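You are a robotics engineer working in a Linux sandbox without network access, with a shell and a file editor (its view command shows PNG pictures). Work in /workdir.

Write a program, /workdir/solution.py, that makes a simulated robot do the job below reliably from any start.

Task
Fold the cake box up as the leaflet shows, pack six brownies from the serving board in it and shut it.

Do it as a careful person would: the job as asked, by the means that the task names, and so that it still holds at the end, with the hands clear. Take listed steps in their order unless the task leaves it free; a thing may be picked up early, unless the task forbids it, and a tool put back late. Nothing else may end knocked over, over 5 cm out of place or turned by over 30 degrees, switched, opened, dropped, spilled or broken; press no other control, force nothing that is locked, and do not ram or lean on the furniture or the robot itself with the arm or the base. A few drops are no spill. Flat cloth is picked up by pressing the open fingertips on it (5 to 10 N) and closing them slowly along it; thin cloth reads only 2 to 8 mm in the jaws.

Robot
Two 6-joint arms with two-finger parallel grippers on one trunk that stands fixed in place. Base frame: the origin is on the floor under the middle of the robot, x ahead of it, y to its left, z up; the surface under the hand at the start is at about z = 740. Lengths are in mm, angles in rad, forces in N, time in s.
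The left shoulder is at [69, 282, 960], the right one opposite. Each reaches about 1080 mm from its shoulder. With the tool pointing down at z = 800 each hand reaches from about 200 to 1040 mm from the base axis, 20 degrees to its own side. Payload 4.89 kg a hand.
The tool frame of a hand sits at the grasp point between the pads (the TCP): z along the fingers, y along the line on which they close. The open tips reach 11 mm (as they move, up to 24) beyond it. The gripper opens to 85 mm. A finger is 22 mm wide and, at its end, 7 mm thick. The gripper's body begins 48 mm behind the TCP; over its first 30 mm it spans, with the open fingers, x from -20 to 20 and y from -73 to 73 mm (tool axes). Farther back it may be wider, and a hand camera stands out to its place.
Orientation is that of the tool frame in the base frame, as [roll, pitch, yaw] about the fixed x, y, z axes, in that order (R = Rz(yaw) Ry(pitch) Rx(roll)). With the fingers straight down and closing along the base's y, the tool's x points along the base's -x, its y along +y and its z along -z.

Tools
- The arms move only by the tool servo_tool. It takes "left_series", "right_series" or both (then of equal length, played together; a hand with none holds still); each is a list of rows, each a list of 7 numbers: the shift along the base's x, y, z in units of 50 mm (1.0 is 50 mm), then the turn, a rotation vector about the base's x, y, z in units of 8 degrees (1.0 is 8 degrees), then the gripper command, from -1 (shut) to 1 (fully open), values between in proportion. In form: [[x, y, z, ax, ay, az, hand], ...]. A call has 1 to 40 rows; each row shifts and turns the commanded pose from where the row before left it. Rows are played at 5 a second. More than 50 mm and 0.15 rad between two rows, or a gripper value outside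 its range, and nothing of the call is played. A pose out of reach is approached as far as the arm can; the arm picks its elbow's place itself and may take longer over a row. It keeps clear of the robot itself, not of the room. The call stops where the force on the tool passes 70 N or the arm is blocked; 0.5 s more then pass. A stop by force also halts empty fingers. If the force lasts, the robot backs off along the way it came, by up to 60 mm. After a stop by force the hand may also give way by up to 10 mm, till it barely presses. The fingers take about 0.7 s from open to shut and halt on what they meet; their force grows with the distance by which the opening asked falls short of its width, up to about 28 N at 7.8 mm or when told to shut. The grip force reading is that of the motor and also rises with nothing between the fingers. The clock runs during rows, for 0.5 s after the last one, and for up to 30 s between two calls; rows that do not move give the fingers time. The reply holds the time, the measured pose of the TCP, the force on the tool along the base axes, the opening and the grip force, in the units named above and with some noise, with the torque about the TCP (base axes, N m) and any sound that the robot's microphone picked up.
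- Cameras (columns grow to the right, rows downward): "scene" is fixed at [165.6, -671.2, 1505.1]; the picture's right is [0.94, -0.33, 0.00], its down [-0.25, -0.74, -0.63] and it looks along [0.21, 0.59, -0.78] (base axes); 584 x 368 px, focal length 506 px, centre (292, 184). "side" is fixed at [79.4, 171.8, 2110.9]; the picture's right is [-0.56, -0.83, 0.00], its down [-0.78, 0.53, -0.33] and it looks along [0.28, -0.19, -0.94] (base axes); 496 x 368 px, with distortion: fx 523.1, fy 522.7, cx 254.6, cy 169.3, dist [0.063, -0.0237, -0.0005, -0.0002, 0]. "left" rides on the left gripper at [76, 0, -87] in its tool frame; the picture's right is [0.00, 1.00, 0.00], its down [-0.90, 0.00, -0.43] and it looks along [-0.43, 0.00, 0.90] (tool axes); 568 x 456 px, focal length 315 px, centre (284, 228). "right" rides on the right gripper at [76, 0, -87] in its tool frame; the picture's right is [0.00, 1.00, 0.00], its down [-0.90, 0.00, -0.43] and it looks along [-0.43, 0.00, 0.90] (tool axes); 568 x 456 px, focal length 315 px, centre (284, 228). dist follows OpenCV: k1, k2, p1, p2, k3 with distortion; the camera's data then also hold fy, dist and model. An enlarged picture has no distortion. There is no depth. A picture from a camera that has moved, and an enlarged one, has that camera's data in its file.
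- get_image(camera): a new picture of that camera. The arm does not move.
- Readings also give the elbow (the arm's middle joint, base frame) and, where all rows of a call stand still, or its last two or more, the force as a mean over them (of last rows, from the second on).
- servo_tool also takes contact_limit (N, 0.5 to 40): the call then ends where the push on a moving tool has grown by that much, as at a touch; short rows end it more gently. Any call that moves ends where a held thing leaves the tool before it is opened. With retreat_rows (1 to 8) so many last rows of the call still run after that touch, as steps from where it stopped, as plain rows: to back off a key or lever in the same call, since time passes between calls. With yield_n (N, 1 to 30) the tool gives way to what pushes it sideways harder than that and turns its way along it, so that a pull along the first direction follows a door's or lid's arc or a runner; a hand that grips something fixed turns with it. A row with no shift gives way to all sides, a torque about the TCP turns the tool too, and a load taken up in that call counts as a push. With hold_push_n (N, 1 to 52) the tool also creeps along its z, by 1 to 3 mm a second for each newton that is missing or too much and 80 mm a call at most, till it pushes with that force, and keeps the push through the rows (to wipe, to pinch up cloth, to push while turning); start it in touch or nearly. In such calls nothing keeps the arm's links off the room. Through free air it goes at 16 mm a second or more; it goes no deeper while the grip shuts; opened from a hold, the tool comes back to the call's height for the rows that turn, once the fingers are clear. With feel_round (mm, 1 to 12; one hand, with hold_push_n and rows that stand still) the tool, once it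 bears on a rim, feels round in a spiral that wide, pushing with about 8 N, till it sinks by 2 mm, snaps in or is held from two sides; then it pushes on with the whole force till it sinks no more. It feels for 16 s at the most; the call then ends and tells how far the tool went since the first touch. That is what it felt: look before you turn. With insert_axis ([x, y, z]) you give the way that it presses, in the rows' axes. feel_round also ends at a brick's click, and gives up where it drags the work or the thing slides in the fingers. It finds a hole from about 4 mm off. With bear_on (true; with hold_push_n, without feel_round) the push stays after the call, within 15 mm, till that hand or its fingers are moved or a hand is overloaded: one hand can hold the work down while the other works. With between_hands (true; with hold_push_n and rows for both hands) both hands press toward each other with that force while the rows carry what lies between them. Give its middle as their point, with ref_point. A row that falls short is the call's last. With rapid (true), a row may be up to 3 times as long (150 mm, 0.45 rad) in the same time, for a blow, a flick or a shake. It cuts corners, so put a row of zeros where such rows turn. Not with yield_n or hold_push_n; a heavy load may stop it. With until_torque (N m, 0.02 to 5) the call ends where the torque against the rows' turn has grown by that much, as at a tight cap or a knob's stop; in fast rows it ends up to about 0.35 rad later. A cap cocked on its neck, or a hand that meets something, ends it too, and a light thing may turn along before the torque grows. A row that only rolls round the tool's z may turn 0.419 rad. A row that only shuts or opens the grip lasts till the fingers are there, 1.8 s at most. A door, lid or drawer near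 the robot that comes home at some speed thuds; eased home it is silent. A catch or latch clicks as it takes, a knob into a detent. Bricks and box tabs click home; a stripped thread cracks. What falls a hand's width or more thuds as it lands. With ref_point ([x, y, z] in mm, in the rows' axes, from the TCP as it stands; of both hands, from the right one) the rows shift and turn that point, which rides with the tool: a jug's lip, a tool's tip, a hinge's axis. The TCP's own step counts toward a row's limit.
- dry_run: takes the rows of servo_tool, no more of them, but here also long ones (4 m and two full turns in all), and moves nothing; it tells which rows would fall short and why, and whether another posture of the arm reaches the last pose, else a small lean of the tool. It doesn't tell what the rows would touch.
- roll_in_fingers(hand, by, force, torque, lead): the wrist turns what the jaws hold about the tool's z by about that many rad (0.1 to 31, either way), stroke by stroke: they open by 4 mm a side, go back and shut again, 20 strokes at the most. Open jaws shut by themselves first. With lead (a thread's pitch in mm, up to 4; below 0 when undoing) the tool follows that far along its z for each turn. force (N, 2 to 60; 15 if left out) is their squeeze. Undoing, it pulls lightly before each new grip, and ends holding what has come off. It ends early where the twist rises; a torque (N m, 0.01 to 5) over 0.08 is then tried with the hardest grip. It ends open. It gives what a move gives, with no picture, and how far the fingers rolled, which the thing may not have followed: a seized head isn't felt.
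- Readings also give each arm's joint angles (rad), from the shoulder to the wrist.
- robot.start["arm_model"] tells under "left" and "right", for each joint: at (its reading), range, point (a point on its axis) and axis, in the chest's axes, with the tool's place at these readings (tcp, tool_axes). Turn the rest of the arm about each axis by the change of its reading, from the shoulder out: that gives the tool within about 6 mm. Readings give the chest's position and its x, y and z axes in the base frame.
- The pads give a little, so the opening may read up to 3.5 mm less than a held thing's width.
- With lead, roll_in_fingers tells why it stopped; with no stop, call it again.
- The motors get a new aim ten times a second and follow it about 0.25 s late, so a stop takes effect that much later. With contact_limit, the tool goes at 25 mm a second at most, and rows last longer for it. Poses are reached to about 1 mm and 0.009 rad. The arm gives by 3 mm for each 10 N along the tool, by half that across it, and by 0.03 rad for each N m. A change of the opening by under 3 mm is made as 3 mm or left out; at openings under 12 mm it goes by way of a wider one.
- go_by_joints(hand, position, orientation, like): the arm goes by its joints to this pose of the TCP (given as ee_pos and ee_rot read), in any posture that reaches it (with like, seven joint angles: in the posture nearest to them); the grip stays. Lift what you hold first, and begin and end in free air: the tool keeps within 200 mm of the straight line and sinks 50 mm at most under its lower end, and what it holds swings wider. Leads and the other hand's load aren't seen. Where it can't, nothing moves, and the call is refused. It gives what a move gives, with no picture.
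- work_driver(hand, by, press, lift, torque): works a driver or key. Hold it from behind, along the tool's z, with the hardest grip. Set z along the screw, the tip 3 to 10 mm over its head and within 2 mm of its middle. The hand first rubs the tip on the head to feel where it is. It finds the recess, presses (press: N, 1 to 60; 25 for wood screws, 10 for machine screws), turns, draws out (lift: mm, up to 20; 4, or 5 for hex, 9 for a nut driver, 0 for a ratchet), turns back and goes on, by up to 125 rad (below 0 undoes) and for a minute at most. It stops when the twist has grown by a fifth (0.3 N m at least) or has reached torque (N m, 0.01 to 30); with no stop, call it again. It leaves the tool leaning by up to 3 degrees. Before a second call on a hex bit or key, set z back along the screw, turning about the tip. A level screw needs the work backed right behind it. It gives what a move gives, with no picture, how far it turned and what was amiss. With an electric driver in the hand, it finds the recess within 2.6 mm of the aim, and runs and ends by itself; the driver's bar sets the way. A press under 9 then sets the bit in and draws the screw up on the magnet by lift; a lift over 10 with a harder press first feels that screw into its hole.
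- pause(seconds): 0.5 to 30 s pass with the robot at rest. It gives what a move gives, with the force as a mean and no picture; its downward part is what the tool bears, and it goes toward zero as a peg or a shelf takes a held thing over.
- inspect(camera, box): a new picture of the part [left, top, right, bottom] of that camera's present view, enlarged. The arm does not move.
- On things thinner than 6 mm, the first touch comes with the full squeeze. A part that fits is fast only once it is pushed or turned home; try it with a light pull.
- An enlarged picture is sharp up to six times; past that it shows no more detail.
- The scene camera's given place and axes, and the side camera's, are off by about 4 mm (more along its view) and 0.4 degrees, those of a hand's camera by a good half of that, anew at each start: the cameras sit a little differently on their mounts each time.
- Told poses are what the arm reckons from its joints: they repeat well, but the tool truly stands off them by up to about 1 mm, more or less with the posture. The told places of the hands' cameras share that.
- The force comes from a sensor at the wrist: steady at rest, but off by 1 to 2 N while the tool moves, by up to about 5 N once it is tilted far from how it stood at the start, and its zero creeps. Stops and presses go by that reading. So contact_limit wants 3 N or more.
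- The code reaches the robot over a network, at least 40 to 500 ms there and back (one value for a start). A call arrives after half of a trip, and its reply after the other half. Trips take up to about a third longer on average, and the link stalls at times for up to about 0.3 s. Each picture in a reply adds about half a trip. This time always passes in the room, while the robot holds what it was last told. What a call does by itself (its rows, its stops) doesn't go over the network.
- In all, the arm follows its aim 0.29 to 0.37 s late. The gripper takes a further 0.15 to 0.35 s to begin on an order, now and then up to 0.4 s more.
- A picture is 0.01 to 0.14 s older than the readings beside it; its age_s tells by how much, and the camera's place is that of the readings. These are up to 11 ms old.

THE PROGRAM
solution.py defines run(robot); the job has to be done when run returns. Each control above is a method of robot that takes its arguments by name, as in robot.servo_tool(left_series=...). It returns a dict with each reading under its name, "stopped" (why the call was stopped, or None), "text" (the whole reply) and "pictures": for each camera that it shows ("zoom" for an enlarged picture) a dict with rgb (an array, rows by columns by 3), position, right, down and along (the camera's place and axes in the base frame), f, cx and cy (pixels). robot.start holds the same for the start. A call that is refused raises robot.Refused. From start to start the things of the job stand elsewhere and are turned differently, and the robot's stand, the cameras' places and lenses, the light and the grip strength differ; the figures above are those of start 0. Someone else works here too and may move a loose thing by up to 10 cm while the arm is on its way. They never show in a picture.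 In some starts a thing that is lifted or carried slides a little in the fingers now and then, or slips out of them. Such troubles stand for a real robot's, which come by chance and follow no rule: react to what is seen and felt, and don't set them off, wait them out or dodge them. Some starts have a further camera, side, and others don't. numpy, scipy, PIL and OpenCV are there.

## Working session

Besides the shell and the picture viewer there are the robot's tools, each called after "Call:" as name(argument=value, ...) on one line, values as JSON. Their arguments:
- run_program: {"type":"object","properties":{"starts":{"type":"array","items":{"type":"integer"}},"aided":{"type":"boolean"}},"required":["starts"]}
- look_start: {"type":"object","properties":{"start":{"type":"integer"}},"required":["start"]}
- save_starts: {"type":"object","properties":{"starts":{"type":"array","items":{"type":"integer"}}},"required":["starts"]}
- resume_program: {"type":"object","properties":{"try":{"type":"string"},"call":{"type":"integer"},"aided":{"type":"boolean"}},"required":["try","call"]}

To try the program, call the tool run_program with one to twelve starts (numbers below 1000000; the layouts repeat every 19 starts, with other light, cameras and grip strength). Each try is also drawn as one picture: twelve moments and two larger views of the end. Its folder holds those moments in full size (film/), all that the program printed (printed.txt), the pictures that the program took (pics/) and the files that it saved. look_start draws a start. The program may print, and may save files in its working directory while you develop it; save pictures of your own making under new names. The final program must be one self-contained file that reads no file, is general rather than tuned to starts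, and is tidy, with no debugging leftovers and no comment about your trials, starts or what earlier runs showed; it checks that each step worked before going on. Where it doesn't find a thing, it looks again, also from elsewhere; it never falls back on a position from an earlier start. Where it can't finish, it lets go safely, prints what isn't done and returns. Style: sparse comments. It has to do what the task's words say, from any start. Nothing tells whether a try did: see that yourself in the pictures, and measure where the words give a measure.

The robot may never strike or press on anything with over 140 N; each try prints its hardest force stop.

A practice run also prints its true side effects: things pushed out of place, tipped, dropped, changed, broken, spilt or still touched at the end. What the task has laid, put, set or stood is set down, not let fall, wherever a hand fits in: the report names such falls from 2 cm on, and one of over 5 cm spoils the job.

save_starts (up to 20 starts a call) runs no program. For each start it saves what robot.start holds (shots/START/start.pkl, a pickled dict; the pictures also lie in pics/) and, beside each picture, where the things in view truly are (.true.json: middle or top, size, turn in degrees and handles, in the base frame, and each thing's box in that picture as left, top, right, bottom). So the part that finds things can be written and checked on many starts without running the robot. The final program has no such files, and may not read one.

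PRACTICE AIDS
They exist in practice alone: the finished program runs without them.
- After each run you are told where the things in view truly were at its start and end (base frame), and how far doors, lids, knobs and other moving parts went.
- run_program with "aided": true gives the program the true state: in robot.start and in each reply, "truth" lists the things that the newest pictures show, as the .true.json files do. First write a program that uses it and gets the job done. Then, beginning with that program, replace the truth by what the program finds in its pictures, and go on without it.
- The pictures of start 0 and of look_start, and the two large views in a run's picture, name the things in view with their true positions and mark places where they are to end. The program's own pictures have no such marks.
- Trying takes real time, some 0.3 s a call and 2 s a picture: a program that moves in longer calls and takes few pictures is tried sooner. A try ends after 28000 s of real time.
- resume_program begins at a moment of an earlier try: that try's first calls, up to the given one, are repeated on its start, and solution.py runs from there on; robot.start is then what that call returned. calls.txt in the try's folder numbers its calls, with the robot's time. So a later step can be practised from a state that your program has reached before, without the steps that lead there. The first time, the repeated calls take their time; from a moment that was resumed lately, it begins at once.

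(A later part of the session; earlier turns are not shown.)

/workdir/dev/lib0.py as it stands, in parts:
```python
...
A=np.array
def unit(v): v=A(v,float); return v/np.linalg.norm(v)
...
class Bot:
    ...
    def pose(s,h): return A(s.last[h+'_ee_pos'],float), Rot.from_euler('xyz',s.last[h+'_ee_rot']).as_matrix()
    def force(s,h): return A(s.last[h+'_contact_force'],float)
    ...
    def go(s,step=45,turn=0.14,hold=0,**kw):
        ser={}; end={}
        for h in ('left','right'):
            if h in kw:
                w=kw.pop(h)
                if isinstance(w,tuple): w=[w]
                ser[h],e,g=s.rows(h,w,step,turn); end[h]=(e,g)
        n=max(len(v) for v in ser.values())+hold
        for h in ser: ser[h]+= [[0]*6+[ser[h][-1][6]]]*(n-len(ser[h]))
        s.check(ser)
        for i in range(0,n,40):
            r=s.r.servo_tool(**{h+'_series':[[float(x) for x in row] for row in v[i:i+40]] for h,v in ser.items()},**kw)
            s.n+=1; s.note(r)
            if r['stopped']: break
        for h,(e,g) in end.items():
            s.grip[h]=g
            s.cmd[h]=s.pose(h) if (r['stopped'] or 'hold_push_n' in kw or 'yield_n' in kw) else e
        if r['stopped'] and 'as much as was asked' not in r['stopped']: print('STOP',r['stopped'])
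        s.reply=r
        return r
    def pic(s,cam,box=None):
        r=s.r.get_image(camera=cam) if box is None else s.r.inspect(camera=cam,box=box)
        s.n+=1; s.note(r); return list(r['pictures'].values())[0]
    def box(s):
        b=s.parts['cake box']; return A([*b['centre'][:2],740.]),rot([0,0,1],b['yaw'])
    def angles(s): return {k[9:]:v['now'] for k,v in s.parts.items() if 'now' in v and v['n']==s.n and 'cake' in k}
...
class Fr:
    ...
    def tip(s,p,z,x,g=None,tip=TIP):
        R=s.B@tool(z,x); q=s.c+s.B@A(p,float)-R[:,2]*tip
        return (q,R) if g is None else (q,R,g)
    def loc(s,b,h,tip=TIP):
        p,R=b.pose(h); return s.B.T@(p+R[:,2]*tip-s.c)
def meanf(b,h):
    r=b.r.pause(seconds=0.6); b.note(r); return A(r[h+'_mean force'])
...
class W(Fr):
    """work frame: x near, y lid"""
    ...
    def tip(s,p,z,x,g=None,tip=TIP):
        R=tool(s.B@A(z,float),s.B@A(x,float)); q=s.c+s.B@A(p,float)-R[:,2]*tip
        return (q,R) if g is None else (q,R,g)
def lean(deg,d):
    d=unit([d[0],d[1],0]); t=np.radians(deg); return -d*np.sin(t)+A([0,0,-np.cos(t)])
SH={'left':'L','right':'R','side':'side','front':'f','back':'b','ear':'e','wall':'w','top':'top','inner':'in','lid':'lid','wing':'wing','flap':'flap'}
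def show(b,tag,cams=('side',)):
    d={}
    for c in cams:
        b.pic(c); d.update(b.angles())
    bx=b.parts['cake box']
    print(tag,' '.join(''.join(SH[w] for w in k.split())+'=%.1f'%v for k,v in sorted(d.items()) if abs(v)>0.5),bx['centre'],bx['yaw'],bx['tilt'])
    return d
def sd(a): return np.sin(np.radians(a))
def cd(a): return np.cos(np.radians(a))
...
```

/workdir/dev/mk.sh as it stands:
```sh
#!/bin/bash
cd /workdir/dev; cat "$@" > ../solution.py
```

View /tmp/m.png

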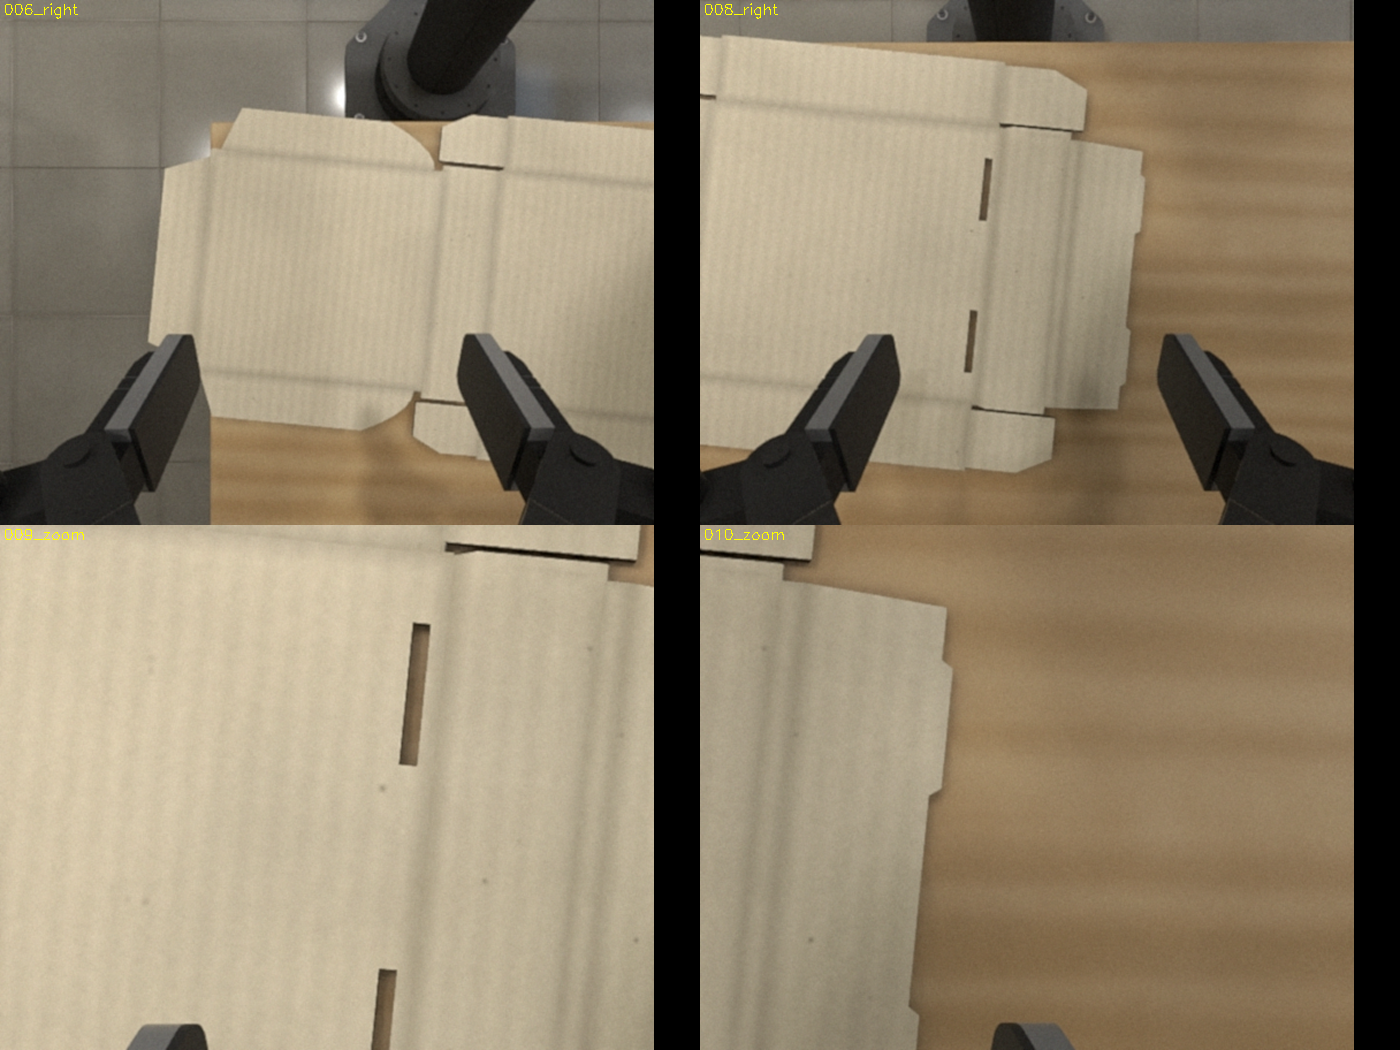

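```bash
cd /workdir/dev; cat > lib1.py <<'E'
DOWN=[0,0,-1]; NEAR=[1,0,0]
def holder(b,F,h,p,d,n=45,deg=33):
    z=lean(deg,d); d=unit(d); x=[abs(d[1]),-d[0]*np.sign(d[1]),0]
    b.go(**{h:[F.tip([p[0],p[1],70],z,x,0),F.tip([p[0],p[1],12],z,x,0)]})
    b.go(**{h:F.tip([p[0],p[1],-2],z,x,0)},contact_limit=3,step=1.5)
    b.go(**{h:b.cmd[h]},hold=5,hold_push_n=n,bear_on=True,insert_axis=[0,0,-1])
def rise(b,h,dz=80):
    p,R=b.pose(h); b.go(**{h:[(p+A([0,0,15]),R),(p+A([0,0,dz]),R)]},step=20)
def fold_flat(b,F,h,hinge,out,L,x=NEAR,off=11,over=147):
    hinge=A(hinge,float); out=A(out,float); z0=0
    at=lambda r,zz: F.tip(hinge+out*(r+off)+A([0,0,z0+zz]),DOWN,x,0)
    b.go(**{h:[at(L+7,70),at(L+7,5)]}); f0=meanf(b,h)
    b.go(**{h:at(L+7,-3)},contact_limit=3,step=1.5); z0=F.loc(b,h)[2]
    b.go(**{h:[at(L+7,0),at(L+2,-0.5),at(L-8,-1.5)]},step=3)
    b.go(**{h:[at(L*cd(t)-8,-1.5+L*sd(t)) for t in (7,14,21,28)]},step=4)
    f1=F.B.T@(meanf(b,h)-f0)
    b.go(**{h:[at(L-2,L*.35),at(L+6,L*.3),at(L+6,0.5)]},step=5)
    b.go(**{h:[at(L*cd(t)-7*min(1,(90-t)/50),0.5+L*(sd(t)-sd(12))) for t in range(12,61,6)]+[at(0,L*.68)]},step=3)
    f2=F.B.T@(meanf(b,h)-f0)
    k=L/39.7
    way=[w for w,a in ((at(-10*k,27*k),107),(at(-21*k,26*k),130),(at(-27*k,19*k),140),(at(-30*k,13*k),147)) if a<=over]
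    b.go(**{h:way},step=3); f3=F.B.T@(meanf(b,h)-f0)
    b.go(**{h:way[::-1][1:]+[at(10,28*k),at(20,30*k),at(20,70)]},step=6)
    print('fold z0 %.1f'%z0,f1,f2,f3)
def ear(b,F,h,s,e,top=170,zt=12):
    H=A([s*83,e*83.,zt]); way=[]
    for a in list(range(-30,top,20))+[top]:
        u=A([-s*sd(a),e*cd(a),0]); n=A([s*cd(a),e*sd(a),0])
        way.append(H+28*u+(1.5+11*abs(n[0])+8*abs(n[1]))*n)
    T=lambda p:F.tip(p,DOWN,NEAR,0)
    b.go(**{h:[T(way[0]+[0,0,58]),T(way[0])]}); f0=meanf(b,h)
    b.go(**{h:[T(p) for p in way[1:]]},step=6); f=F.B.T@(meanf(b,h)-f0)
    back=[p for p in way[::-1] if (p[1]-H[1])*e<16][:7]
    b.go(**{h:[T(p) for p in back]+[T(back[-1]+[0,0,58])]},step=10)
    print('ear',s,e,f)
def state(b,tag,cams=('side','scene')): return show(b,tag,cams)
E
cat > e9.py <<'E'
def run(robot):
    b=Bot(robot); F=W(b); a,h=F.A,F.Bh
    b.go(**{h:F.tip([0,100,150],DOWN,NEAR,0),a:F.tip([-140,-100,150],DOWN,NEAR,0)})
    for s in (-1,1):
        holder(b,F,h,[-35*s,25],[-0.3*s,0.9])
        fold_flat(b,F,a,[81.3*s,-15,0],[s,0,0],39.7)
        state(b,'side',[a]); b.go(**{a:F.tip([100*s,-120,100],DOWN,NEAR,0)}); rise(b,h)
    holder(b,F,h,[0,45],[0,1],n=25)
    for s in (1,-1): ear(b,F,a,s,-1); state(b,'ear',[a])
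    rise(b,h); b.go(**{h:F.tip([-100,150,120],DOWN,NEAR,0)})
    holder(b,F,a,[0,-45],[0,-1],n=25)
    for s in (-1,1): ear(b,F,h,s,1); state(b,'ear',[h])
    state(b,'end')
E
./mk.sh lib0.py lib1.py e9.py; python3 mock.py 4
```

```text
4 
```

Call:
run_program(starts=[4], aided=true)

```text
start 4: the program ran to its end; ended at 146 s after 71 calls; force stops 0; side effects: brownie box is still touched; picture: runs/018_start4/film.png
truly, at the start (base frame, mm): cake box middle [506.0, -77.0, 741.0], turned 174.0 degrees; brownie middle [724.0, 91.0, 759.0], turned -87.0 degrees; cake box inside top [506.0, -79.0, 743.0], turned 174.0 degrees; brownie middle [760.0, -194.0, 759.0], turned -81.0 degrees; brownie middle [735.0, 20.0, 759.0], turned -82.0 degrees; brownie middle [713.0, 163.0, 759.0], turned -80.0 degrees; brownie middle [738.0, -52.0, 759.0], turned -78.0 degrees; brownie middle [749.0, -123.0, 759.0], turned -85.0 degrees; cake box left lid wing middle [577.0, -295.0, 741.0], turned to 0.0 degrees (shut 90.0, open 0.0); cake box left back ear middle [596.0, -192.0, 741.0], turned to 0.0 degrees (shut 90.0, open 0.0); cake box lid middle [486.0, -284.0, 741.0], turned to 0.0 degrees (shut 90.0, open 0.0); cake box lid flap middle [476.0, -380.0, 741.0], turned to 0.0 degrees (shut 90.0, open 0.0); cake box back wall middle [496.0, -183.0, 741.0], turned to -0.0 degrees (shut 90.0, open 0.0); cake box left side middle [607.0, -87.0, 741.0], turned to 0.0 degrees (shut 90.0, open 0.0); cake box right lid wing middle [394.0, -277.0, 741.0], turned to 0.0 degrees (shut 90.0, open 0.0); snowman head middle [753.0, 413.0, 767.0], turned -90.0 degrees
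truly, at the end (base frame, mm): cake box middle [513.0, -75.0, 741.0], turned 173.0 degrees; brownie middle [724.0, 91.0, 759.0], turned -87.0 degrees; cake box inside top [512.0, -77.0, 743.0], turned 173.0 degrees; brownie middle [760.0, -194.0, 759.0], turned -81.0 degrees; brownie middle [735.0, 20.0, 759.0], turned -82.0 degrees; brownie middle [713.0, 163.0, 759.0], turned -80.0 degrees; brownie middle [738.0, -52.0, 759.0], turned -78.0 degrees; brownie middle [749.0, -123.0, 759.0], turned -85.0 degrees; cake box front wall middle [525.0, 30.0, 742.0], turned to 0.1 degrees (shut 90.0, open 0.0); cake box right back ear middle [433.0, -147.0, 769.0], turned to 95.5 degrees (shut 90.0, open 0.0); cake box right front ear middle [454.0, 14.0, 770.0], turned to 94.6 degrees (shut 90.0, open 0.0); cake box wall top middle [528.0, 53.0, 742.0], turned to -0.0 degrees (shut 90.0, open 0.0); cake box left front ear middle [609.0, -2.0, 772.0], turned to 86.4 degrees (shut 90.0, open 0.0); cake box inner wall middle [531.0, 75.0, 742.0], turned to -0.0 degrees (shut 90.0, open 0.0); cake box right side middle [423.0, -64.0, 759.0], turned to 62.3 degrees (shut 90.0, open 0.0); cake box back wall middle [500.0, -181.0, 741.0], turned to 0.0 degrees (shut 90.0, open 0.0)
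truly, parts that move: cake box left lid wing turns from 90 (shut) to 0 (open) degrees: 0 at the start, 0 to 0 on the way, 0 at the end; cake box left back ear turns from 90 (shut) to 0 (open) degrees: 0 at the start, -28.3 to 0.1 on the way, -2.6 at the end; cake box lid turns from 90 (shut) to 0 (open) degrees: 0 at the start, -0.4 to 0 on the way, -0.3 at the end; cake box lid flap turns from 90 (shut) to 0 (open) degrees: 0 at the start, 0 to 0 on the way, 0 at the end; cake box back wall turns from 90 (shut) to 0 (open) degrees: -0 at the start, -0 to 0.4 on the way, 0 at the end; cake box left side turns from 90 (shut) to 0 (open) degrees: 0 at the start, 0 to 146.8 on the way, 28.2 at the end; cake box right lid wing turns from 90 (shut) to 0 (open) degrees: 0 at the start, 0 to 0 on the way, 0 at the end; cake box left front ear turns from 90 (shut) to 0 (open) degrees: 0 at the start, -28.3 to 159.6 on the way, 86.4 at the end
fold z0 -0.3 [-0.6 -0.2  0.1] [-4.2 -0.8  1.1] [-7.2 -2.1 14.3]
side Lbe=-10.7 Lfe=-10.7 Lside=79.4 [505.0, -77.0, 741.0] 175.0 0
fold z0 -0.1 [14.2 -2.6 -1.8] [5.  0.2 1.5] [10.2 -4.1 12.8]
side Lbe=-10.6 Lfe=-10.7 Lside=79.4 Rbe=-10.9 Rfe=-10.9 Rside=79.1 [511.0, -77.0, 741.0] 174.0 0
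ear 1 -1 [-2.2 -2.2  1.5]
ear Lbe=-10.6 Lside=79.3 Rbe=-10.9 Rfe=94.7 Rside=65.8 [512.0, -77.0, 741.0] 174.0 0
ear -1 -1 [ 1.  -0.3 -0.1]
ear Lbe=-10.6 Lfe=86.6 Lside=75.0 Rbe=-10.9 Rside=65.8 [512.0, -77.0, 741.0] 174.0 0
ear -1 1 [ 1.   0.8 -1.8]
ear Lbe=-2.6 Lfe=86.5 Rfe=94.7 Rside=65.8 [512.0, -77.0, 741.0] 174.0 0
ear 1 1 [-5.6  4.  -0.2]
ear Lfe=86.4 Rbe=95.5 Rfe=94.6 Rside=62.3 [513.0, -75.0, 741.0] 173.0 0
end Lfe=86.4 Rbe=95.5 Rfe=94.6 Rside=62.3 [513.0, -75.0, 741.0] 173.0 0
```

View /workdir/runs/018_start4/film.png

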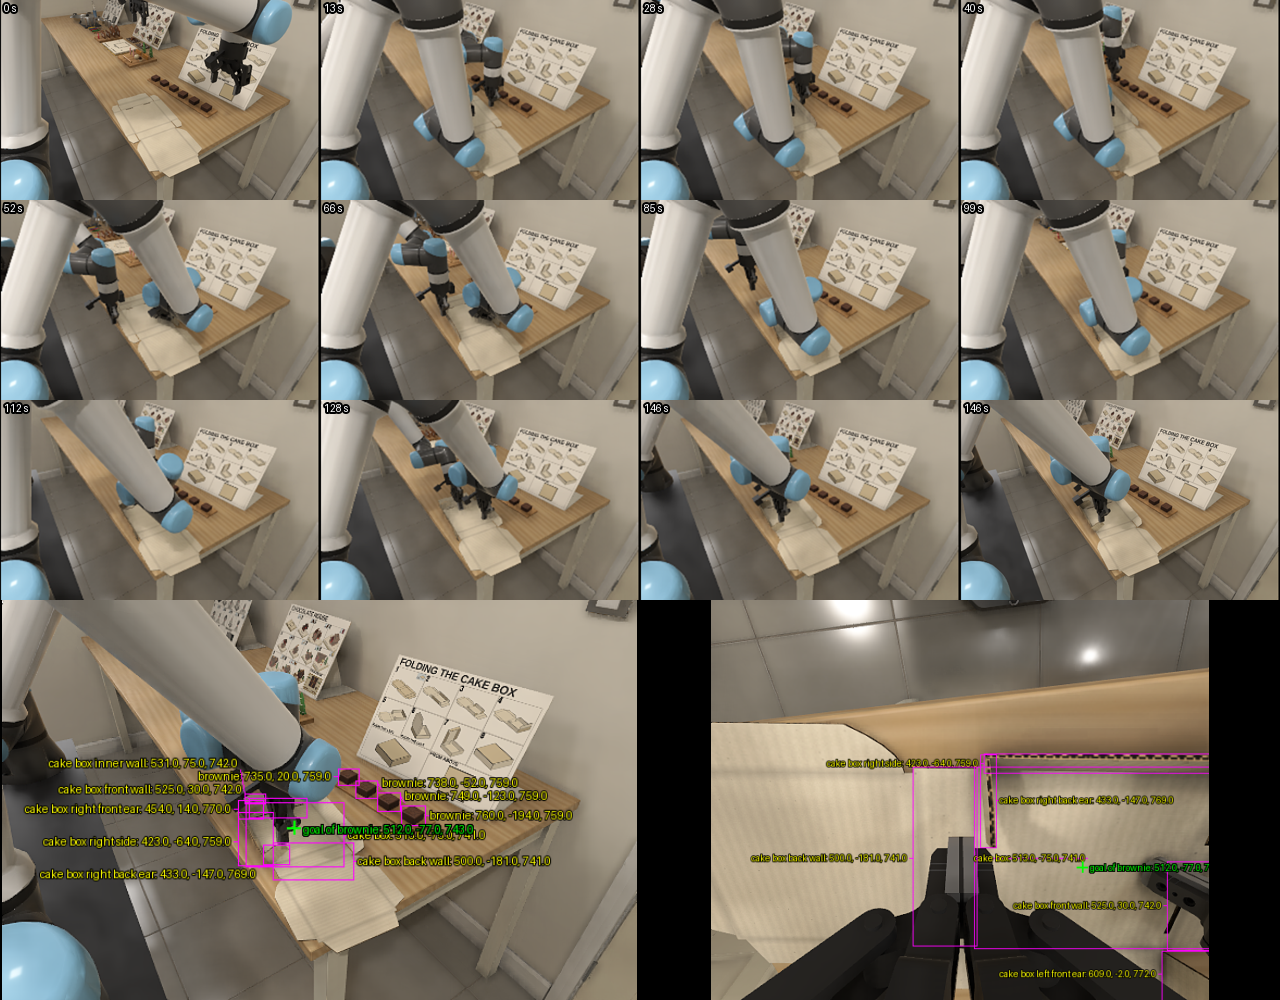

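```bash
cd /workdir; cat runs/018_start4/calls.txt | cut -c1-110 | awk 'NR%1==0' | head -80 | cut -c1-60 | paste - - - | column -t -s$'\t' | head -30; ls runs/018_start4/pics | grep png | tr '\n' ' '
```

```text
000_left.png 000_right.png 000_scene.png 000_side.png 022_left.png 046_left.png 060_left.png 068_left.png 082_right.png 090_right.png 091_side.png 092_scene.png bash: column: command not found
```

```bash
cd /workdir/dev; python3 - <<'E'
s=open('lib0.py').read()
s=s.replace("""        s.reply=r
""","""        s.reply=r
        if getattr(s,'log',None): s.log(s)
""")
open('lib0.py','w').write(s)
E
cat >> lib1.py <<'E'
def tracer(F,hands):
    def log(b):
        bx=b.parts['cake box']; d=b.angles()
        print(' ',b.n,F.B.T[:2,:2]@(A(bx['centre'][:2])-F.c[:2]),bx['yaw'],bx['tilt'],' '.join('%s%s'%(F.loc(b,h),F.B.T@b.force(h)) for h in hands),' '.join(''.join(SH[w] for w in k.split())+'=%.0f'%v for k,v in sorted(d.items()) if abs(v)>0.5))
    return log
E
cat > e9.py <<'E'
def run(robot):
    b=Bot(robot); F=W(b); a,h=F.A,F.Bh
    b.go(**{h:F.tip([0,100,150],DOWN,NEAR,0),a:F.tip([-140,-100,150],DOWN,NEAR,0)}); b.pic(a)
    b.log=tracer(F,[h,a])
    for s in (-1,1):
        holder(b,F,h,[-35*s,25],[-0.3*s,0.9])
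        fold_flat(b,F,a,[81.3*s,-15,0],[s,0,0],39.7)
        b.go(**{a:F.tip([100*s,-120,100],DOWN,NEAR,0)}); rise(b,h); b.pic(a)
E
./mk.sh lib0.py lib1.py e9.py; head -5 ../runs/018_start4/calls.txt | cut -c1-200
```

```text
1 1.9 s servo_tool
2 4.0 s servo_tool
3 6.2 s servo_tool
4 8.1 s servo_tool
5 9.8 s servo_tool
```

Call:
run_program(starts=[4], aided=true)

```text
start 4: the program ran to its end; ended at 80 s after 38 calls; force stops 0; side effects: none; picture: runs/019_start4/film.png
truly, at the start (base frame, mm): cake box middle [506.0, -77.0, 741.0], turned 174.0 degrees; brownie middle [724.0, 91.0, 759.0], turned -87.0 degrees; cake box inside top [506.0, -79.0, 743.0], turned 174.0 degrees; brownie middle [760.0, -194.0, 759.0], turned -81.0 degrees; brownie middle [735.0, 20.0, 759.0], turned -82.0 degrees; brownie middle [713.0, 163.0, 759.0], turned -80.0 degrees; brownie middle [738.0, -52.0, 759.0], turned -78.0 degrees; brownie middle [749.0, -123.0, 759.0], turned -85.0 degrees; cake box left lid wing middle [577.0, -295.0, 741.0], turned to 0.0 degrees (shut 90.0, open 0.0); cake box left back ear middle [596.0, -192.0, 741.0], turned to 0.0 degrees (shut 90.0, open 0.0); cake box lid middle [486.0, -284.0, 741.0], turned to 0.0 degrees (shut 90.0, open 0.0); cake box lid flap middle [476.0, -380.0, 741.0], turned to 0.0 degrees (shut 90.0, open 0.0); cake box back wall middle [496.0, -183.0, 741.0], turned to -0.0 degrees (shut 90.0, open 0.0); cake box left side middle [607.0, -87.0, 741.0], turned to 0.0 degrees (shut 90.0, open 0.0); cake box right lid wing middle [394.0, -277.0, 741.0], turned to 0.0 degrees (shut 90.0, open 0.0); snowman head middle [753.0, 413.0, 767.0], turned -90.0 degrees
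truly, at the end (base frame, mm): cake box middle [510.0, -77.0, 741.0], turned 174.0 degrees; brownie middle [724.0, 91.0, 759.0], turned -87.0 degrees; cake box inside top [510.0, -78.0, 743.0], turned 174.0 degrees; brownie middle [760.0, -194.0, 759.0], turned -81.0 degrees; brownie middle [735.0, 20.0, 759.0], turned -82.0 degrees; brownie middle [713.0, 163.0, 759.0], turned -80.0 degrees; brownie middle [738.0, -52.0, 759.0], turned -78.0 degrees; brownie middle [749.0, -123.0, 759.0], turned -85.0 degrees; cake box left side middle [595.0, -85.0, 761.0], turned to 79.0 degrees (shut 90.0, open 0.0); cake box right front ear middle [431.0, 39.0, 760.0], turned to -11.5 degrees (shut 90.0, open 0.0); cake box left back ear middle [589.0, -190.0, 760.0], turned to -10.2 degrees (shut 90.0, open 0.0); cake box back wall middle [500.0, -182.0, 742.0], turned to 0.3 degrees (shut 90.0, open 0.0); cake box right side middle [426.0, -68.0, 761.0], turned to 79.2 degrees (shut 90.0, open 0.0); cake box right back ear middle [411.0, -172.0, 760.0], turned to -11.5 degrees (shut 90.0, open 0.0); cake box wall top middle [523.0, 52.0, 742.0], turned to -0.0 degrees (shut 90.0, open 0.0); cake box front wall middle [521.0, 29.0, 742.0], turned to 0.0 degrees (shut 90.0, open 0.0)
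truly, parts that move: cake box left lid wing turns from 90 (shut) to 0 (open) degrees: 0 at the start, 0 to 0 on the way, 0 at the end; cake box left back ear turns from 90 (shut) to 0 (open) degrees: 0 at the start, -27.7 to 0.1 on the way, -10.2 at the end; cake box lid turns from 90 (shut) to 0 (open) degrees: 0 at the start, 0 to 0 on the way, 0 at the end; cake box lid flap turns from 90 (shut) to 0 (open) degrees: 0 at the start, 0 to 0 on the way, 0 at the end; cake box back wall turns from 90 (shut) to 0 (open) degrees: -0 at the start, -0 to 0.4 on the way, 0.3 at the end; cake box left side turns from 90 (shut) to 0 (open) degrees: 0 at the start, 0 to 146.3 on the way, 79 at the end; cake box right lid wing turns from 90 (shut) to 0 (open) degrees: 0 at the start, 0 to 0 on the way, 0 at the end; cake box left front ear turns from 90 (shut) to 0 (open) degrees: 0 at the start, -27.8 to 0 on the way, -10.2 at the end
0.4  0.6] Lside=4
  10 [0. 0.] 175.0 0 [36.  25.2  3.7][ 3.8 -0.1 45.2] [-138.6  -14.7    0.3][-0.  -0.7  0.4] Lside=4
  11 [1.  0.1] 175.0 0 [36.2 25.1  3.7][ 4.6 -0.  45. ] [-94.8 -14.6  27.1][-4.6 -0.4  1.8] Lside=88
  12 [1.  0.1] 175.0 0 [36.1 25.1  3.7][ 4.1 -0.4 45. ] [-67.8 -15.1  20.1][-9.2 -1.3 14.4] Lbe=-18 Lfe=-18 Lside=143
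  13 [0. 0.] 175.0 0 [36.  25.2  3.7][ 4.2 -0.6 44.8] [-112.7  -15.2   68.9][0.3 0.1 0. ] Lbe=-10 Lfe=-10 Lside=79
fold z0 -0.4 [-0.1 -0.3  0.2] [-4.7 -0.6  1.6] [-8.5 -1.6 13. ]
  14 [0. 0.] 175.0 0 [36.  25.2  3.7][ 3.8  0.4 45. ] [-101.  -120.1   99.4][ 0.5 -0.1  0.3] Lbe=-10 Lfe=-10 Lside=79
  15 [0. 0.] 175.0 0 [35.9 25.6 67. ][-2.7  0.7  0.4] [-101.4 -119.7   98.9][ 0.3 -0.4  0.4] Lbe=-10 Lfe=-10 Lside=79
  17 [0. 0.] 175.0 0 [-36.2  24.7   3.5][ 2.7  3.1 22.7] [-101.2 -119.8   99.1][ 0.4 -0.3  0.3] Lbe=-10 Lfe=-10 Lside=79
  18 [0. 0.] 175.0 0 [-36.3  24.6   4.7][-0.1  0.3  5.8] [-101.4 -119.8   99. ][0.2 0.  0.4] Lbe=-10 Lfe=-10 Lside=79
  19 [0. 0.] 175.0 0 [-36.4  24.6   3.5][ 7.4  3.7 45.1] [-100.7 -119.7   99.6][0.4 0.  0.8] Lbe=-10 Lfe=-10 Lside=79
  20 [0. 0.] 175.0 0 [-36.5  24.6   3.5][ 6.9  3.3 45. ] [137.5 -15.5   4.5][-0.3 -0.   0.8] Lbe=-10 Lfe=-10 Lside=79
  21 [0. 0.] 175.0 0 [-36.6  24.6   3.5][ 6.4  3.3 44.7] [137.6 -14.9  -0.1][ 0.4 -0.2  0.6] Lbe=-10 Lfe=-10 Lside=79
  22 [-2.  -0.2] 175.0 0 [-38.3  24.6   3.2][ 1.   2.6 42.9] [130.3 -15.5  -0.3][19.  -1.9  9.7] Lbe=-10 Lfe=-10 Lside=79
  23 [-3.  -0.3] 175.0 0 [-39.9  24.5   3.4][-3.2  1.4 44. ] [125.8 -16.4  15.3][13.7 -3.6 -0.9] Lbe=-10 Lfe=-10 Lside=79 Rside=23
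  24 [-4.  -0.4] 175.0 0 [-40.1  24.5   3.4][-2.7  1.4 45.3] [138.2 -14.6   0.6][ 0.4 -0.5  0.8] Lbe=-10 Lfe=-10 Lside=79 Rside=7
  25 [-4.  -0.4] 174.0 0 [-40.6  24.5   3.3][-4.4  1.1 44.4] [ 94.1 -14.9  27.5][ 5.2 -0.6  2.7] Lbe=-10 Lfe=-10 Lside=79 Rside=84
  26 [-4.  -0.4] 174.0 0 [-40.7  24.5   3.3][-5.8  1.3 43.4] [ 65.8 -14.9  18.8][13.2 -3.9 15.5] Lbe=-10 Lside=79 Rbe=-21 Rfe=-21 Rside=144
  27 [-4.  -0.4] 174.0 0 [-40.6  24.7   3.3][-4.6  0.9 44.4] [113.1 -14.7  70.1][ 0.3 -0.8  0.3] Lbe=-10 Lfe=-10 Lside=79 Rbe=-12 Rfe=-12 Rside=79
fold z0 -0.1 [13.6 -3.4 -1.6] [ 4.8 -0.8  1.8] [11.8 -3.5 13.1]
  28 [-4.  -0.4] 174.0 0 [-40.6  24.6   3.3][-4.8  2.1 44.1] [ 100.7 -120.    99.9][-0.3  0.2  0.4] Lbe=-10 Lfe=-10 Lside=79 Rbe=-12 Rfe=-12 Rside=79
  29 [-4.  -0.4] 174.0 0 [-39.3  24.9  65.8][-2.2  0.9 -0.6] [ 100.  -119.5   99.7][0.5 0.3 0.6] Lbe=-10 Lside=79 Rbe=-12 Rfe=-12 Rside=79
```

```bash
cd /workdir; head -20 runs/019_start4/printed.txt
```

```text
  3 [0. 0.] 174.0 0 [35.5 25.4 11.8][-2.4  0.4  0.8] [-140.5  -99.1  149.6][ 0.2 -0.6  0.3] 
  4 [0. 0.] 174.0 0 [35.6 25.5  5.6][-2.9  0.5  1.1] [-140.4  -99.   149.6][ 0.5 -0.5  0.5] 
  5 [0. 0.] 174.0 0 [35.7 25.4  3.7][ 3.8  0.3 45. ] [-139.9  -99.1  150.3][ 0.3 -0.5  0.5] 
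  6 [0. 0.] 174.0 0 [35.8 25.4  3.7][ 3.3  0.2 44.8] [-138.5  -13.7    5.3][ 0.4 -0.1  0.5] 
  7 [0. 0.] 174.0 0 [35.6 25.4  3.7][ 3.2 -0.1 45. ] [-138.8  -14.5   -0.4][ 0.7 -0.6  2.5] 
  8 [0. 0.] 175.0 0 [35.8 25.3  3.7][ 4.3  0.2 45.5] [-131.   -14.9    0.3][-19.    0.    0.2] 
  9 [0. 0.] 175.0 0 [36.1 25.2  3.7][ 4.1 -0.5 45. ] [-119.7  -14.7   16.5][ 0.2 -0.4  0.6] Lside=4
  10 [0. 0.] 175.0 0 [36.  25.2  3.7][ 3.8 -0.1 45.2] [-138.6  -14.7    0.3][-0.  -0.7  0.4] Lside=4
  11 [1.  0.1] 175.0 0 [36.2 25.1  3.7][ 4.6 -0.  45. ] [-94.8 -14.6  27.1][-4.6 -0.4  1.8] Lside=88
  12 [1.  0.1] 175.0 0 [36.1 25.1  3.7][ 4.1 -0.4 45. ] [-67.8 -15.1  20.1][-9.2 -1.3 14.4] Lbe=-18 Lfe=-18 Lside=143
  13 [0. 0.] 175.0 0 [36.  25.2  3.7][ 4.2 -0.6 44.8] [-112.7  -15.2   68.9][0.3 0.1 0. ] Lbe=-10 Lfe=-10 Lside=79
fold z0 -0.4 [-0.1 -0.3  0.2] [-4.7 -0.6  1.6] [-8.5 -1.6 13. ]
  14 [0. 0.] 175.0 0 [36.  25.2  3.7][ 3.8  0.4 45. ] [-101.  -120.1   99.4][ 0.5 -0.1  0.3] Lbe=-10 Lfe=-10 Lside=79
  15 [0. 0.] 175.0 0 [35.9 25.6 67. ][-2.7  0.7  0.4] [-101.4 -119.7   98.9][ 0.3 -0.4  0.4] Lbe=-10 Lfe=-10 Lside=79
  17 [0. 0.] 175.0 0 [-36.2  24.7   3.5][ 2.7  3.1 22.7] [-101.2 -119.8   99.1][ 0.4 -0.3  0.3] Lbe=-10 Lfe=-10 Lside=79
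  18 [0. 0.] 175.0 0 [-36.3  24.6   4.7][-0.1  0.3  5.8] [-101.4 -119.8   99. ][0.2 0.  0.4] Lbe=-10 Lfe=-10 Lside=79
  19 [0. 0.] 175.0 0 [-36.4  24.6   3.5][ 7.4  3.7 45.1] [-100.7 -119.7   99.6][0.4 0.  0.8] Lbe=-10 Lfe=-10 Lside=79
  20 [0. 0.] 175.0 0 [-36.5  24.6   3.5][ 6.9  3.3 45. ] [137.5 -15.5   4.5][-0.3 -0.   0.8] Lbe=-10 Lfe=-10 Lside=79
  21 [0. 0.] 175.0 0 [-36.6  24.6   3.5][ 6.4  3.3 44.7] [137.6 -14.9  -0.1][ 0.4 -0.2  0.6] Lbe=-10 Lfe=-10 Lside=79
  22 [-2.  -0.2] 175.0 0 [-38.3  24.6   3.2][ 1.   2.6 42.9] [130.3 -15.5  -0.3][19.  -1.9  9.7] Lbe=-10 Lfe=-10 Lside=79
```

```bash
cd /workdir/dev; python3 - <<'E'
s=open('lib1.py').read()
s=s.replace("""    p,R=b.pose(h); b.go(**{h:[(p+A([0,0,15]),R),(p+A([0,0,dz]),R)]},step=20)
""","""    p,R=b.cmd[h]; b.go(**{h:[(p+A([0,0,15]),R),(p+A([0,0,dz+15]),R)]},step=20,hold=2); b.cmd[h]=b.pose(h)
def refresh(b,F):
    c,B=b.box(); F.c=c; F.B=B.copy(); F.B[:,0]*=F.sx
""")
s=s.replace("at(L-8,-1.5)]","at(L-6,-2.2)]").replace("at(L*cd(t)-8,-1.5+L*sd(t))","at(L*cd(t)-6,-2.2+L*sd(t))")
s=s.replace("at(L*cd(t)-7*min(1,(90-t)/50),0.5+L*(sd(t)-sd(12))) for t in range(12,61,6)","at(L*cd(t)-6*min(1,(90-t)/50),L*(sd(t)-sd(9))) for t in range(9,64,6)")
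s=s.replace("""    T=lambda p:F.tip(p,DOWN,NEAR,0)
""","""    T=lambda p:F.tip(p,DOWN,NEAR,0)
    way[0]=A([s*122,e*106.,zt])
""").replace("top=170","top=160")
s=s.replace("b.go(**{h:b.cmd[h]},hold=5,hold_push_n=n,bear_on=True,insert_axis=[0,0,-1])","b.go(**{h:b.cmd[h]},hold=5,hold_push_n=n,bear_on=True,insert_axis=[0,0,-1]); refresh(b,F)")
s=s.replace("    k=L/39.7\n","    k=L/39.7; refresh(b,F)\n")
open('lib1.py','w').write(s)
E
cat > e9.py <<'E'
def run(robot):
    b=Bot(robot); F=W(b); a,h=F.A,F.Bh
    b.go(**{h:F.tip([0,100,150],DOWN,NEAR,0),a:F.tip([-140,-100,150],DOWN,NEAR,0)}); b.pic(a)
    for s in (-1,1):
        holder(b,F,h,[-35*s,25],[-0.3*s,0.9])
        fold_flat(b,F,a,[81.3*s,-15,0],[s,0,0],39.7)
        state(b,'side',[a]); b.go(**{a:F.tip([100*s,-120,100],DOWN,NEAR,0)}); rise(b,h)
    b.go(**{h:F.tip([-100,150,120],DOWN,NEAR,0)})
    holder(b,F,a,[0,-45],[0,-1],n=25)
    for s in (-1,1): ear(b,F,h,s,1); state(b,'ear',[h])
    rise(b,a); b.go(**{a:F.tip([100,-150,120],DOWN,NEAR,0)})
    holder(b,F,h,[0,50],[0,1],n=40)
    for s in (1,-1): ear(b,F,a,s,-1); state(b,'ear',[a])
    b.go(**{a:F.tip([0,-150,120],DOWN,NEAR,0)})
    state(b,'end',[a])
E
./mk.sh lib0.py lib1.py e9.py; python3 mock.py 4
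```

```text
4 
```

Call:
run_program(starts=[4], aided=true)

```text
start 4: the program ran to its end; ended at 151 s after 73 calls; force stops 0; side effects: brownie box is still touched; picture: runs/020_start4/film.png
truly, at the start (base frame, mm): cake box middle [506.0, -77.0, 741.0], turned 174.0 degrees; brownie middle [724.0, 91.0, 759.0], turned -87.0 degrees; cake box inside top [506.0, -79.0, 743.0], turned 174.0 degrees; brownie middle [760.0, -194.0, 759.0], turned -81.0 degrees; brownie middle [735.0, 20.0, 759.0], turned -82.0 degrees; brownie middle [713.0, 163.0, 759.0], turned -80.0 degrees; brownie middle [738.0, -52.0, 759.0], turned -78.0 degrees; brownie middle [749.0, -123.0, 759.0], turned -85.0 degrees; cake box left lid wing middle [577.0, -295.0, 741.0], turned to 0.0 degrees (shut 90.0, open 0.0); cake box left back ear middle [596.0, -192.0, 741.0], turned to 0.0 degrees (shut 90.0, open 0.0); cake box lid middle [486.0, -284.0, 741.0], turned to 0.0 degrees (shut 90.0, open 0.0); cake box lid flap middle [476.0, -380.0, 741.0], turned to 0.0 degrees (shut 90.0, open 0.0); cake box back wall middle [496.0, -183.0, 741.0], turned to -0.0 degrees (shut 90.0, open 0.0); cake box left side middle [607.0, -87.0, 741.0], turned to 0.0 degrees (shut 90.0, open 0.0); cake box right lid wing middle [394.0, -277.0, 741.0], turned to 0.0 degrees (shut 90.0, open 0.0); snowman head middle [753.0, 413.0, 767.0], turned -90.0 degrees
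truly, at the end (base frame, mm): cake box middle [510.0, -77.0, 741.0], turned 174.0 degrees; brownie middle [724.0, 91.0, 759.0], turned -87.0 degrees; cake box inside top [510.0, -79.0, 743.0], turned 174.0 degrees; brownie middle [760.0, -194.0, 759.0], turned -81.0 degrees; brownie middle [735.0, 20.0, 759.0], turned -82.0 degrees; brownie middle [713.0, 163.0, 759.0], turned -80.0 degrees; brownie middle [738.0, -52.0, 759.0], turned -78.0 degrees; brownie middle [749.0, -123.0, 759.0], turned -85.0 degrees; cake box back wall middle [499.0, -183.0, 741.0], turned to 0.3 degrees (shut 90.0, open 0.0); cake box left back ear middle [566.0, -169.0, 766.0], turned to 84.2 degrees (shut 90.0, open 0.0); cake box left side middle [596.0, -86.0, 760.0], turned to 75.3 degrees (shut 90.0, open 0.0); cake box right back ear middle [399.0, -172.0, 742.0], turned to 0.4 degrees (shut 90.0, open 0.0); cake box right side middle [409.0, -67.0, 742.0], turned to 0.2 degrees (shut 90.0, open 0.0); cake box inner wall middle [525.0, 74.0, 742.0], turned to -0.0 degrees (shut 90.0, open 0.0); cake box wall top middle [522.0, 51.0, 742.0], turned to -0.0 degrees (shut 90.0, open 0.0); cake box lid middle [489.0, -284.0, 742.0], turned to -0.3 degrees (shut 90.0, open 0.0)
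truly, parts that move: cake box left lid wing turns from 90 (shut) to 0 (open) degrees: 0 at the start, 0 to 0 on the way, 0 at the end; cake box left back ear turns from 90 (shut) to 0 (open) degrees: 0 at the start, -28.7 to 155.5 on the way, 84.2 at the end; cake box lid turns from 90 (shut) to 0 (open) degrees: 0 at the start, -0.3 to 0 on the way, -0.3 at the end; cake box lid flap turns from 90 (shut) to 0 (open) degrees: 0 at the start, 0 to 0 on the way, 0 at the end; cake box back wall turns from 90 (shut) to 0 (open) degrees: -0 at the start, -0 to 0.4 on the way, 0.3 at the end; cake box left side turns from 90 (shut) to 0 (open) degrees: 0 at the start, 0 to 146.9 on the way, 75.3 at the end; cake box right lid wing turns from 90 (shut) to 0 (open) degrees: 0 at the start, 0 to 0 on the way, 0 at the end; cake box left front ear turns from 90 (shut) to 0 (open) degrees: 0 at the start, -28.7 to 157.1 on the way, 85.1 at the end
fold z0 -0.4 [-0.3 -0.1 -0.3] [-4.9 -0.5  1.4] [-8.3 -3.  13.7]
side Lbe=-10.9 Lfe=-10.9 Lside=79.5 [506.0, -77.0, 741.0] 175.0 0
fold z0 -0.1 [-0.1  0.2 -0.4] [ 0.3 -0.1 -0.3] [0.2 0.1 0.1]
side Lbe=-10.9 Lfe=-10.9 Lside=79.5 [510.0, -77.0, 741.0] 174.0 0
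ear -1 1 [ 0.4  0.4 -0.6]
ear Lbe=84.3 Lfe=-10.8 Lside=75.3 [509.0, -77.0, 741.0] 174.0 0
ear 1 1 [-0.   0.1  0.1]
ear Lfe=-10.8 Lside=75.3 [509.0, -77.0, 741.0] 174.0 0
ear 1 -1 [-0.1 -0.1 -0.5]
ear Lbe=84.2 Lside=75.3 [509.0, -77.0, 741.0] 174.0 0
ear -1 -1 [ 0.4 -0.2  0.1]
ear Lbe=84.2 Lfe=85.1 Lside=75.3 [510.0, -77.0, 741.0] 174.0 0
end Lbe=84.2 Lside=75.3 [510.0, -77.0, 741.0] 174.0 0
```

```bash
cd /workdir; tail -2 runs/020_start4/calls.txt; ls runs/020_start4/pics | tail -3
```

```text
72 150.8 s servo_tool
73 150.9 s get_image
093_left.png
095_left.json
095_left.png
```

```bash
cd /workdir/dev; cat > e10.py <<'E'
def run(robot):
    b=Bot(robot); F=W(b); a,h=F.A,F.Bh
    b.log=tracer(F,[h,a])
    for s in (1,):
        holder(b,F,h,[-35*s,25],[-0.3*s,0.9]); print(F.c)
        fold_flat(b,F,a,[81.3*s,-15,0],[s,0,0],39.7)
E
./mk.sh lib0.py lib1.py e10.py; sed -n 14,22p ../runs/020_start4/calls.txt
```

```text
14 29.0 s pause
15 32.7 s servo_tool
16 33.8 s pause
17 38.4 s servo_tool
18 38.4 s get_image
19 39.8 s servo_tool
20 41.9 s servo_tool
21 44.0 s servo_tool
22 46.1 s servo_tool
```

Call:
resume_program(try="020_start4", call=20, aided=true)

```text
start 4: the program ran to its end; ended at 78 s after 15 calls; force stops 0; side effects: brownie box is still touched; picture: runs/021_start4/film.png
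truly, at the start (base frame, mm): cake box middle [506.0, -77.0, 741.0], turned 174.0 degrees; brownie middle [724.0, 91.0, 759.0], turned -87.0 degrees; cake box inside top [506.0, -79.0, 743.0], turned 174.0 degrees; brownie middle [760.0, -194.0, 759.0], turned -81.0 degrees; brownie middle [735.0, 20.0, 759.0], turned -82.0 degrees; brownie middle [713.0, 163.0, 759.0], turned -80.0 degrees; brownie middle [738.0, -52.0, 759.0], turned -78.0 degrees; brownie middle [749.0, -123.0, 759.0], turned -85.0 degrees; cake box left lid wing middle [577.0, -295.0, 741.0], turned to 0.0 degrees (shut 90.0, open 0.0); cake box left back ear middle [596.0, -192.0, 741.0], turned to 0.0 degrees (shut 90.0, open 0.0); cake box lid middle [486.0, -284.0, 741.0], turned to 0.0 degrees (shut 90.0, open 0.0); cake box lid flap middle [476.0, -380.0, 741.0], turned to 0.0 degrees (shut 90.0, open 0.0); cake box back wall middle [496.0, -183.0, 741.0], turned to -0.0 degrees (shut 90.0, open 0.0); cake box left side middle [607.0, -87.0, 741.0], turned to 0.0 degrees (shut 90.0, open 0.0); cake box right lid wing middle [394.0, -277.0, 741.0], turned to 0.0 degrees (shut 90.0, open 0.0); snowman head middle [753.0, 413.0, 767.0], turned -90.0 degrees
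truly, at the end (base frame, mm): cake box middle [510.0, -77.0, 741.0], turned 174.0 degrees; brownie middle [724.0, 91.0, 759.0], turned -87.0 degrees; cake box inside top [509.0, -78.0, 743.0], turned 174.0 degrees; brownie middle [760.0, -194.0, 759.0], turned -81.0 degrees; brownie middle [735.0, 20.0, 759.0], turned -82.0 degrees; brownie middle [713.0, 163.0, 759.0], turned -80.0 degrees; brownie middle [738.0, -52.0, 759.0], turned -78.0 degrees; brownie middle [749.0, -123.0, 759.0], turned -85.0 degrees; cake box left side middle [594.0, -85.0, 761.0], turned to 79.5 degrees (shut 90.0, open 0.0); cake box back wall middle [499.0, -182.0, 741.0], turned to 0.4 degrees (shut 90.0, open 0.0); cake box left back ear middle [588.0, -190.0, 760.0], turned to -10.9 degrees (shut 90.0, open 0.0); cake box right side middle [409.0, -66.0, 742.0], turned to 0.1 degrees (shut 90.0, open 0.0); cake box right front ear middle [420.0, 40.0, 742.0], turned to -0.0 degrees (shut 90.0, open 0.0); cake box front wall middle [520.0, 29.0, 742.0], turned to 0.0 degrees (shut 90.0, open 0.0); cake box right back ear middle [399.0, -171.0, 742.0], turned to 0.4 degrees (shut 90.0, open 0.0); cake box left front ear middle [609.0, 21.0, 760.0], turned to -10.9 degrees (shut 90.0, open 0.0)
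truly, parts that move: cake box left lid wing turns from 90 (shut) to 0 (open) degrees: 0 at the start, 0 to 0 on the way, 0 at the end; cake box left back ear turns from 90 (shut) to 0 (open) degrees: 0 at the start, -28.7 to 0.2 on the way, -10.9 at the end; cake box lid turns from 90 (shut) to 0 (open) degrees: 0 at the start, 0 to 0 on the way, 0 at the end; cake box lid flap turns from 90 (shut) to 0 (open) degrees: 0 at the start, 0 to 0 on the way, 0 at the end; cake box back wall turns from 90 (shut) to 0 (open) degrees: -0 at the start, -0 to 0.4 on the way, 0.4 at the end; cake box left side turns from 90 (shut) to 0 (open) degrees: 0 at the start, 0 to 146.9 on the way, 79.5 at the end; cake box right lid wing turns from 90 (shut) to 0 (open) degrees: 0 at the start, 0 to 0 on the way, 0 at the end; cake box left front ear turns from 90 (shut) to 0 (open) degrees: 0 at the start, -28.7 to 0 on the way, -10.9 at the end
  1 [0. 0.] 175.0 0 [-36.   24.8  11.7][-1.8  0.7 -0.3] [-102.1 -119.1   98.4][ 0.3 -0.3  0.3] Lbe=-11 Lfe=-11 Lside=80
  2 [0. 0.] 175.0 0 [-35.9  24.6   5.4][-2.1  0.6  1.3] [-102.1 -119.1   98.5][ 0.1 -0.8  0.5] Lbe=-11 Lfe=-11 Lside=80
  3 [0. 0.] 175.0 0 [-35.8  24.8   3.4][ 8.5  1.7 44.5] [-101.5 -119.1   99.3][ 0.7 -0.5  0.5] Lbe=-11 Lfe=-11 Lside=80
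[506. -77. 740.]
  4 [0. 0.] 175.0 0 [-36.1  24.7   3.4][ 6.9  2.1 44.1] [139.3 -15.2   5.8][ 0.1 -0.6  0.6] Lbe=-11 Lfe=-11 Lside=80
  5 [0. 0.] 175.0 0 [-36.3  24.6   3.4][ 5.9  2.5 43.9] [139.2 -14.5   0.1][ 0.2 -0.1  0.6] Lbe=-11 Lfe=-11 Lside=80
  6 [-1.  -0.1] 175.0 0 [-36.6  24.6   3.7][ 4.1  2.6 43. ] [130.8 -15.4   0. ][14.7 -2.2  8.3] Lbe=-11 Lfe=-11 Lside=80
  7 [-2.  -0.2] 174.0 0 [-38.   24.5   3.5][ 3.3  1.1 45.7] [121.7 -15.5  16.2][ 0.4 -0.1  0.2] Lbe=-11 Lfe=-11 Lside=80
  8 [-2.  -0.2] 174.0 0 [-38.1  24.5   3.5][ 3.2  1.2 46. ] [138.6 -15.9   0.4][-0.   0.1  0.9] Lbe=-11 Lfe=-11 Lside=80
  9 [-3.  -0.3] 174.0 0 [-39.2  24.2   3.4][ 0.5  0.7 44.8] [ 93.2 -15.6  26.6][ 0.7 -0.2  0.6] Lbe=-11 Lfe=-11 Lside=80
  10 [0. 0.] 174.0 0 [-36.6  23.9   3.4][ 0.4  0.8 45.1] [ 62.9 -15.2  12.9][ 0.7 -0.1  0.7] Lbe=-11 Lside=80
  11 [-1.  -0.1] 174.0 0 [-36.7  23.8   3.4][ 0.1  1.2 45.4] [113.4 -15.4  69.3][ 0.4 -0.6  0.4] Lbe=-11 Lfe=-11 Lside=80
fold z0 0.1 [ 0.   0.1 -0.6] [ 0.5 -0.1 -0.2] [ 0.5  0.1 -0.2]
```

```bash
cd /workdir/dev; cat > e10.py <<'E'
def run(robot):
    b=Bot(robot); F=W(b); a,h=F.A,F.Bh; s=1
    holder(b,F,h,[-35*s,15],[-0.3*s,0.9],n=50); L=39.7; off=11; x=NEAR
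    at=lambda r,zz: F.tip([s*(81.3+r+off),-10,zz],DOWN,x,0)
    b.go(**{a:[at(48,70),at(48,4)]}); f0=meanf(b,a)
    b.go(**{a:at(48,-3)},contact_limit=3,step=1.5); z0=F.loc(b,a)[2]
    def rep(t):
        f=F.B.T@(meanf(b,a)-f0); R=b.pose(a)[1]; q=F.loc(b,a)
        an=b.parts['cake box right side']['now']
        print(t,'r%.1f z%.1f tilt%.2f f%s a%.1f ez%.1f hx%.1f'%(abs(q[0])-81.3-off,q[2]-z0,np.degrees((F.B.T@R[:,2])[0]),f,an,1.5+L*sd(an)-1.5*cd(an),F.loc(b,h)[0]))
    b.go(**{a:[at(46,z0),at(L-10,z0-0.5)]},step=3); rep('pre'); rep('pre')
    for t in (4,8,12,16,20,24,28,32):
        b.go(**{a:at(L*cd(t)-11,z0-0.5+L*sd(t))},step=3); rep(t)
        if t in (12,24): rep(t); rep(t); rep(t)
E
./mk.sh lib0.py lib1.py e10.py
```

```text
(no output)
```

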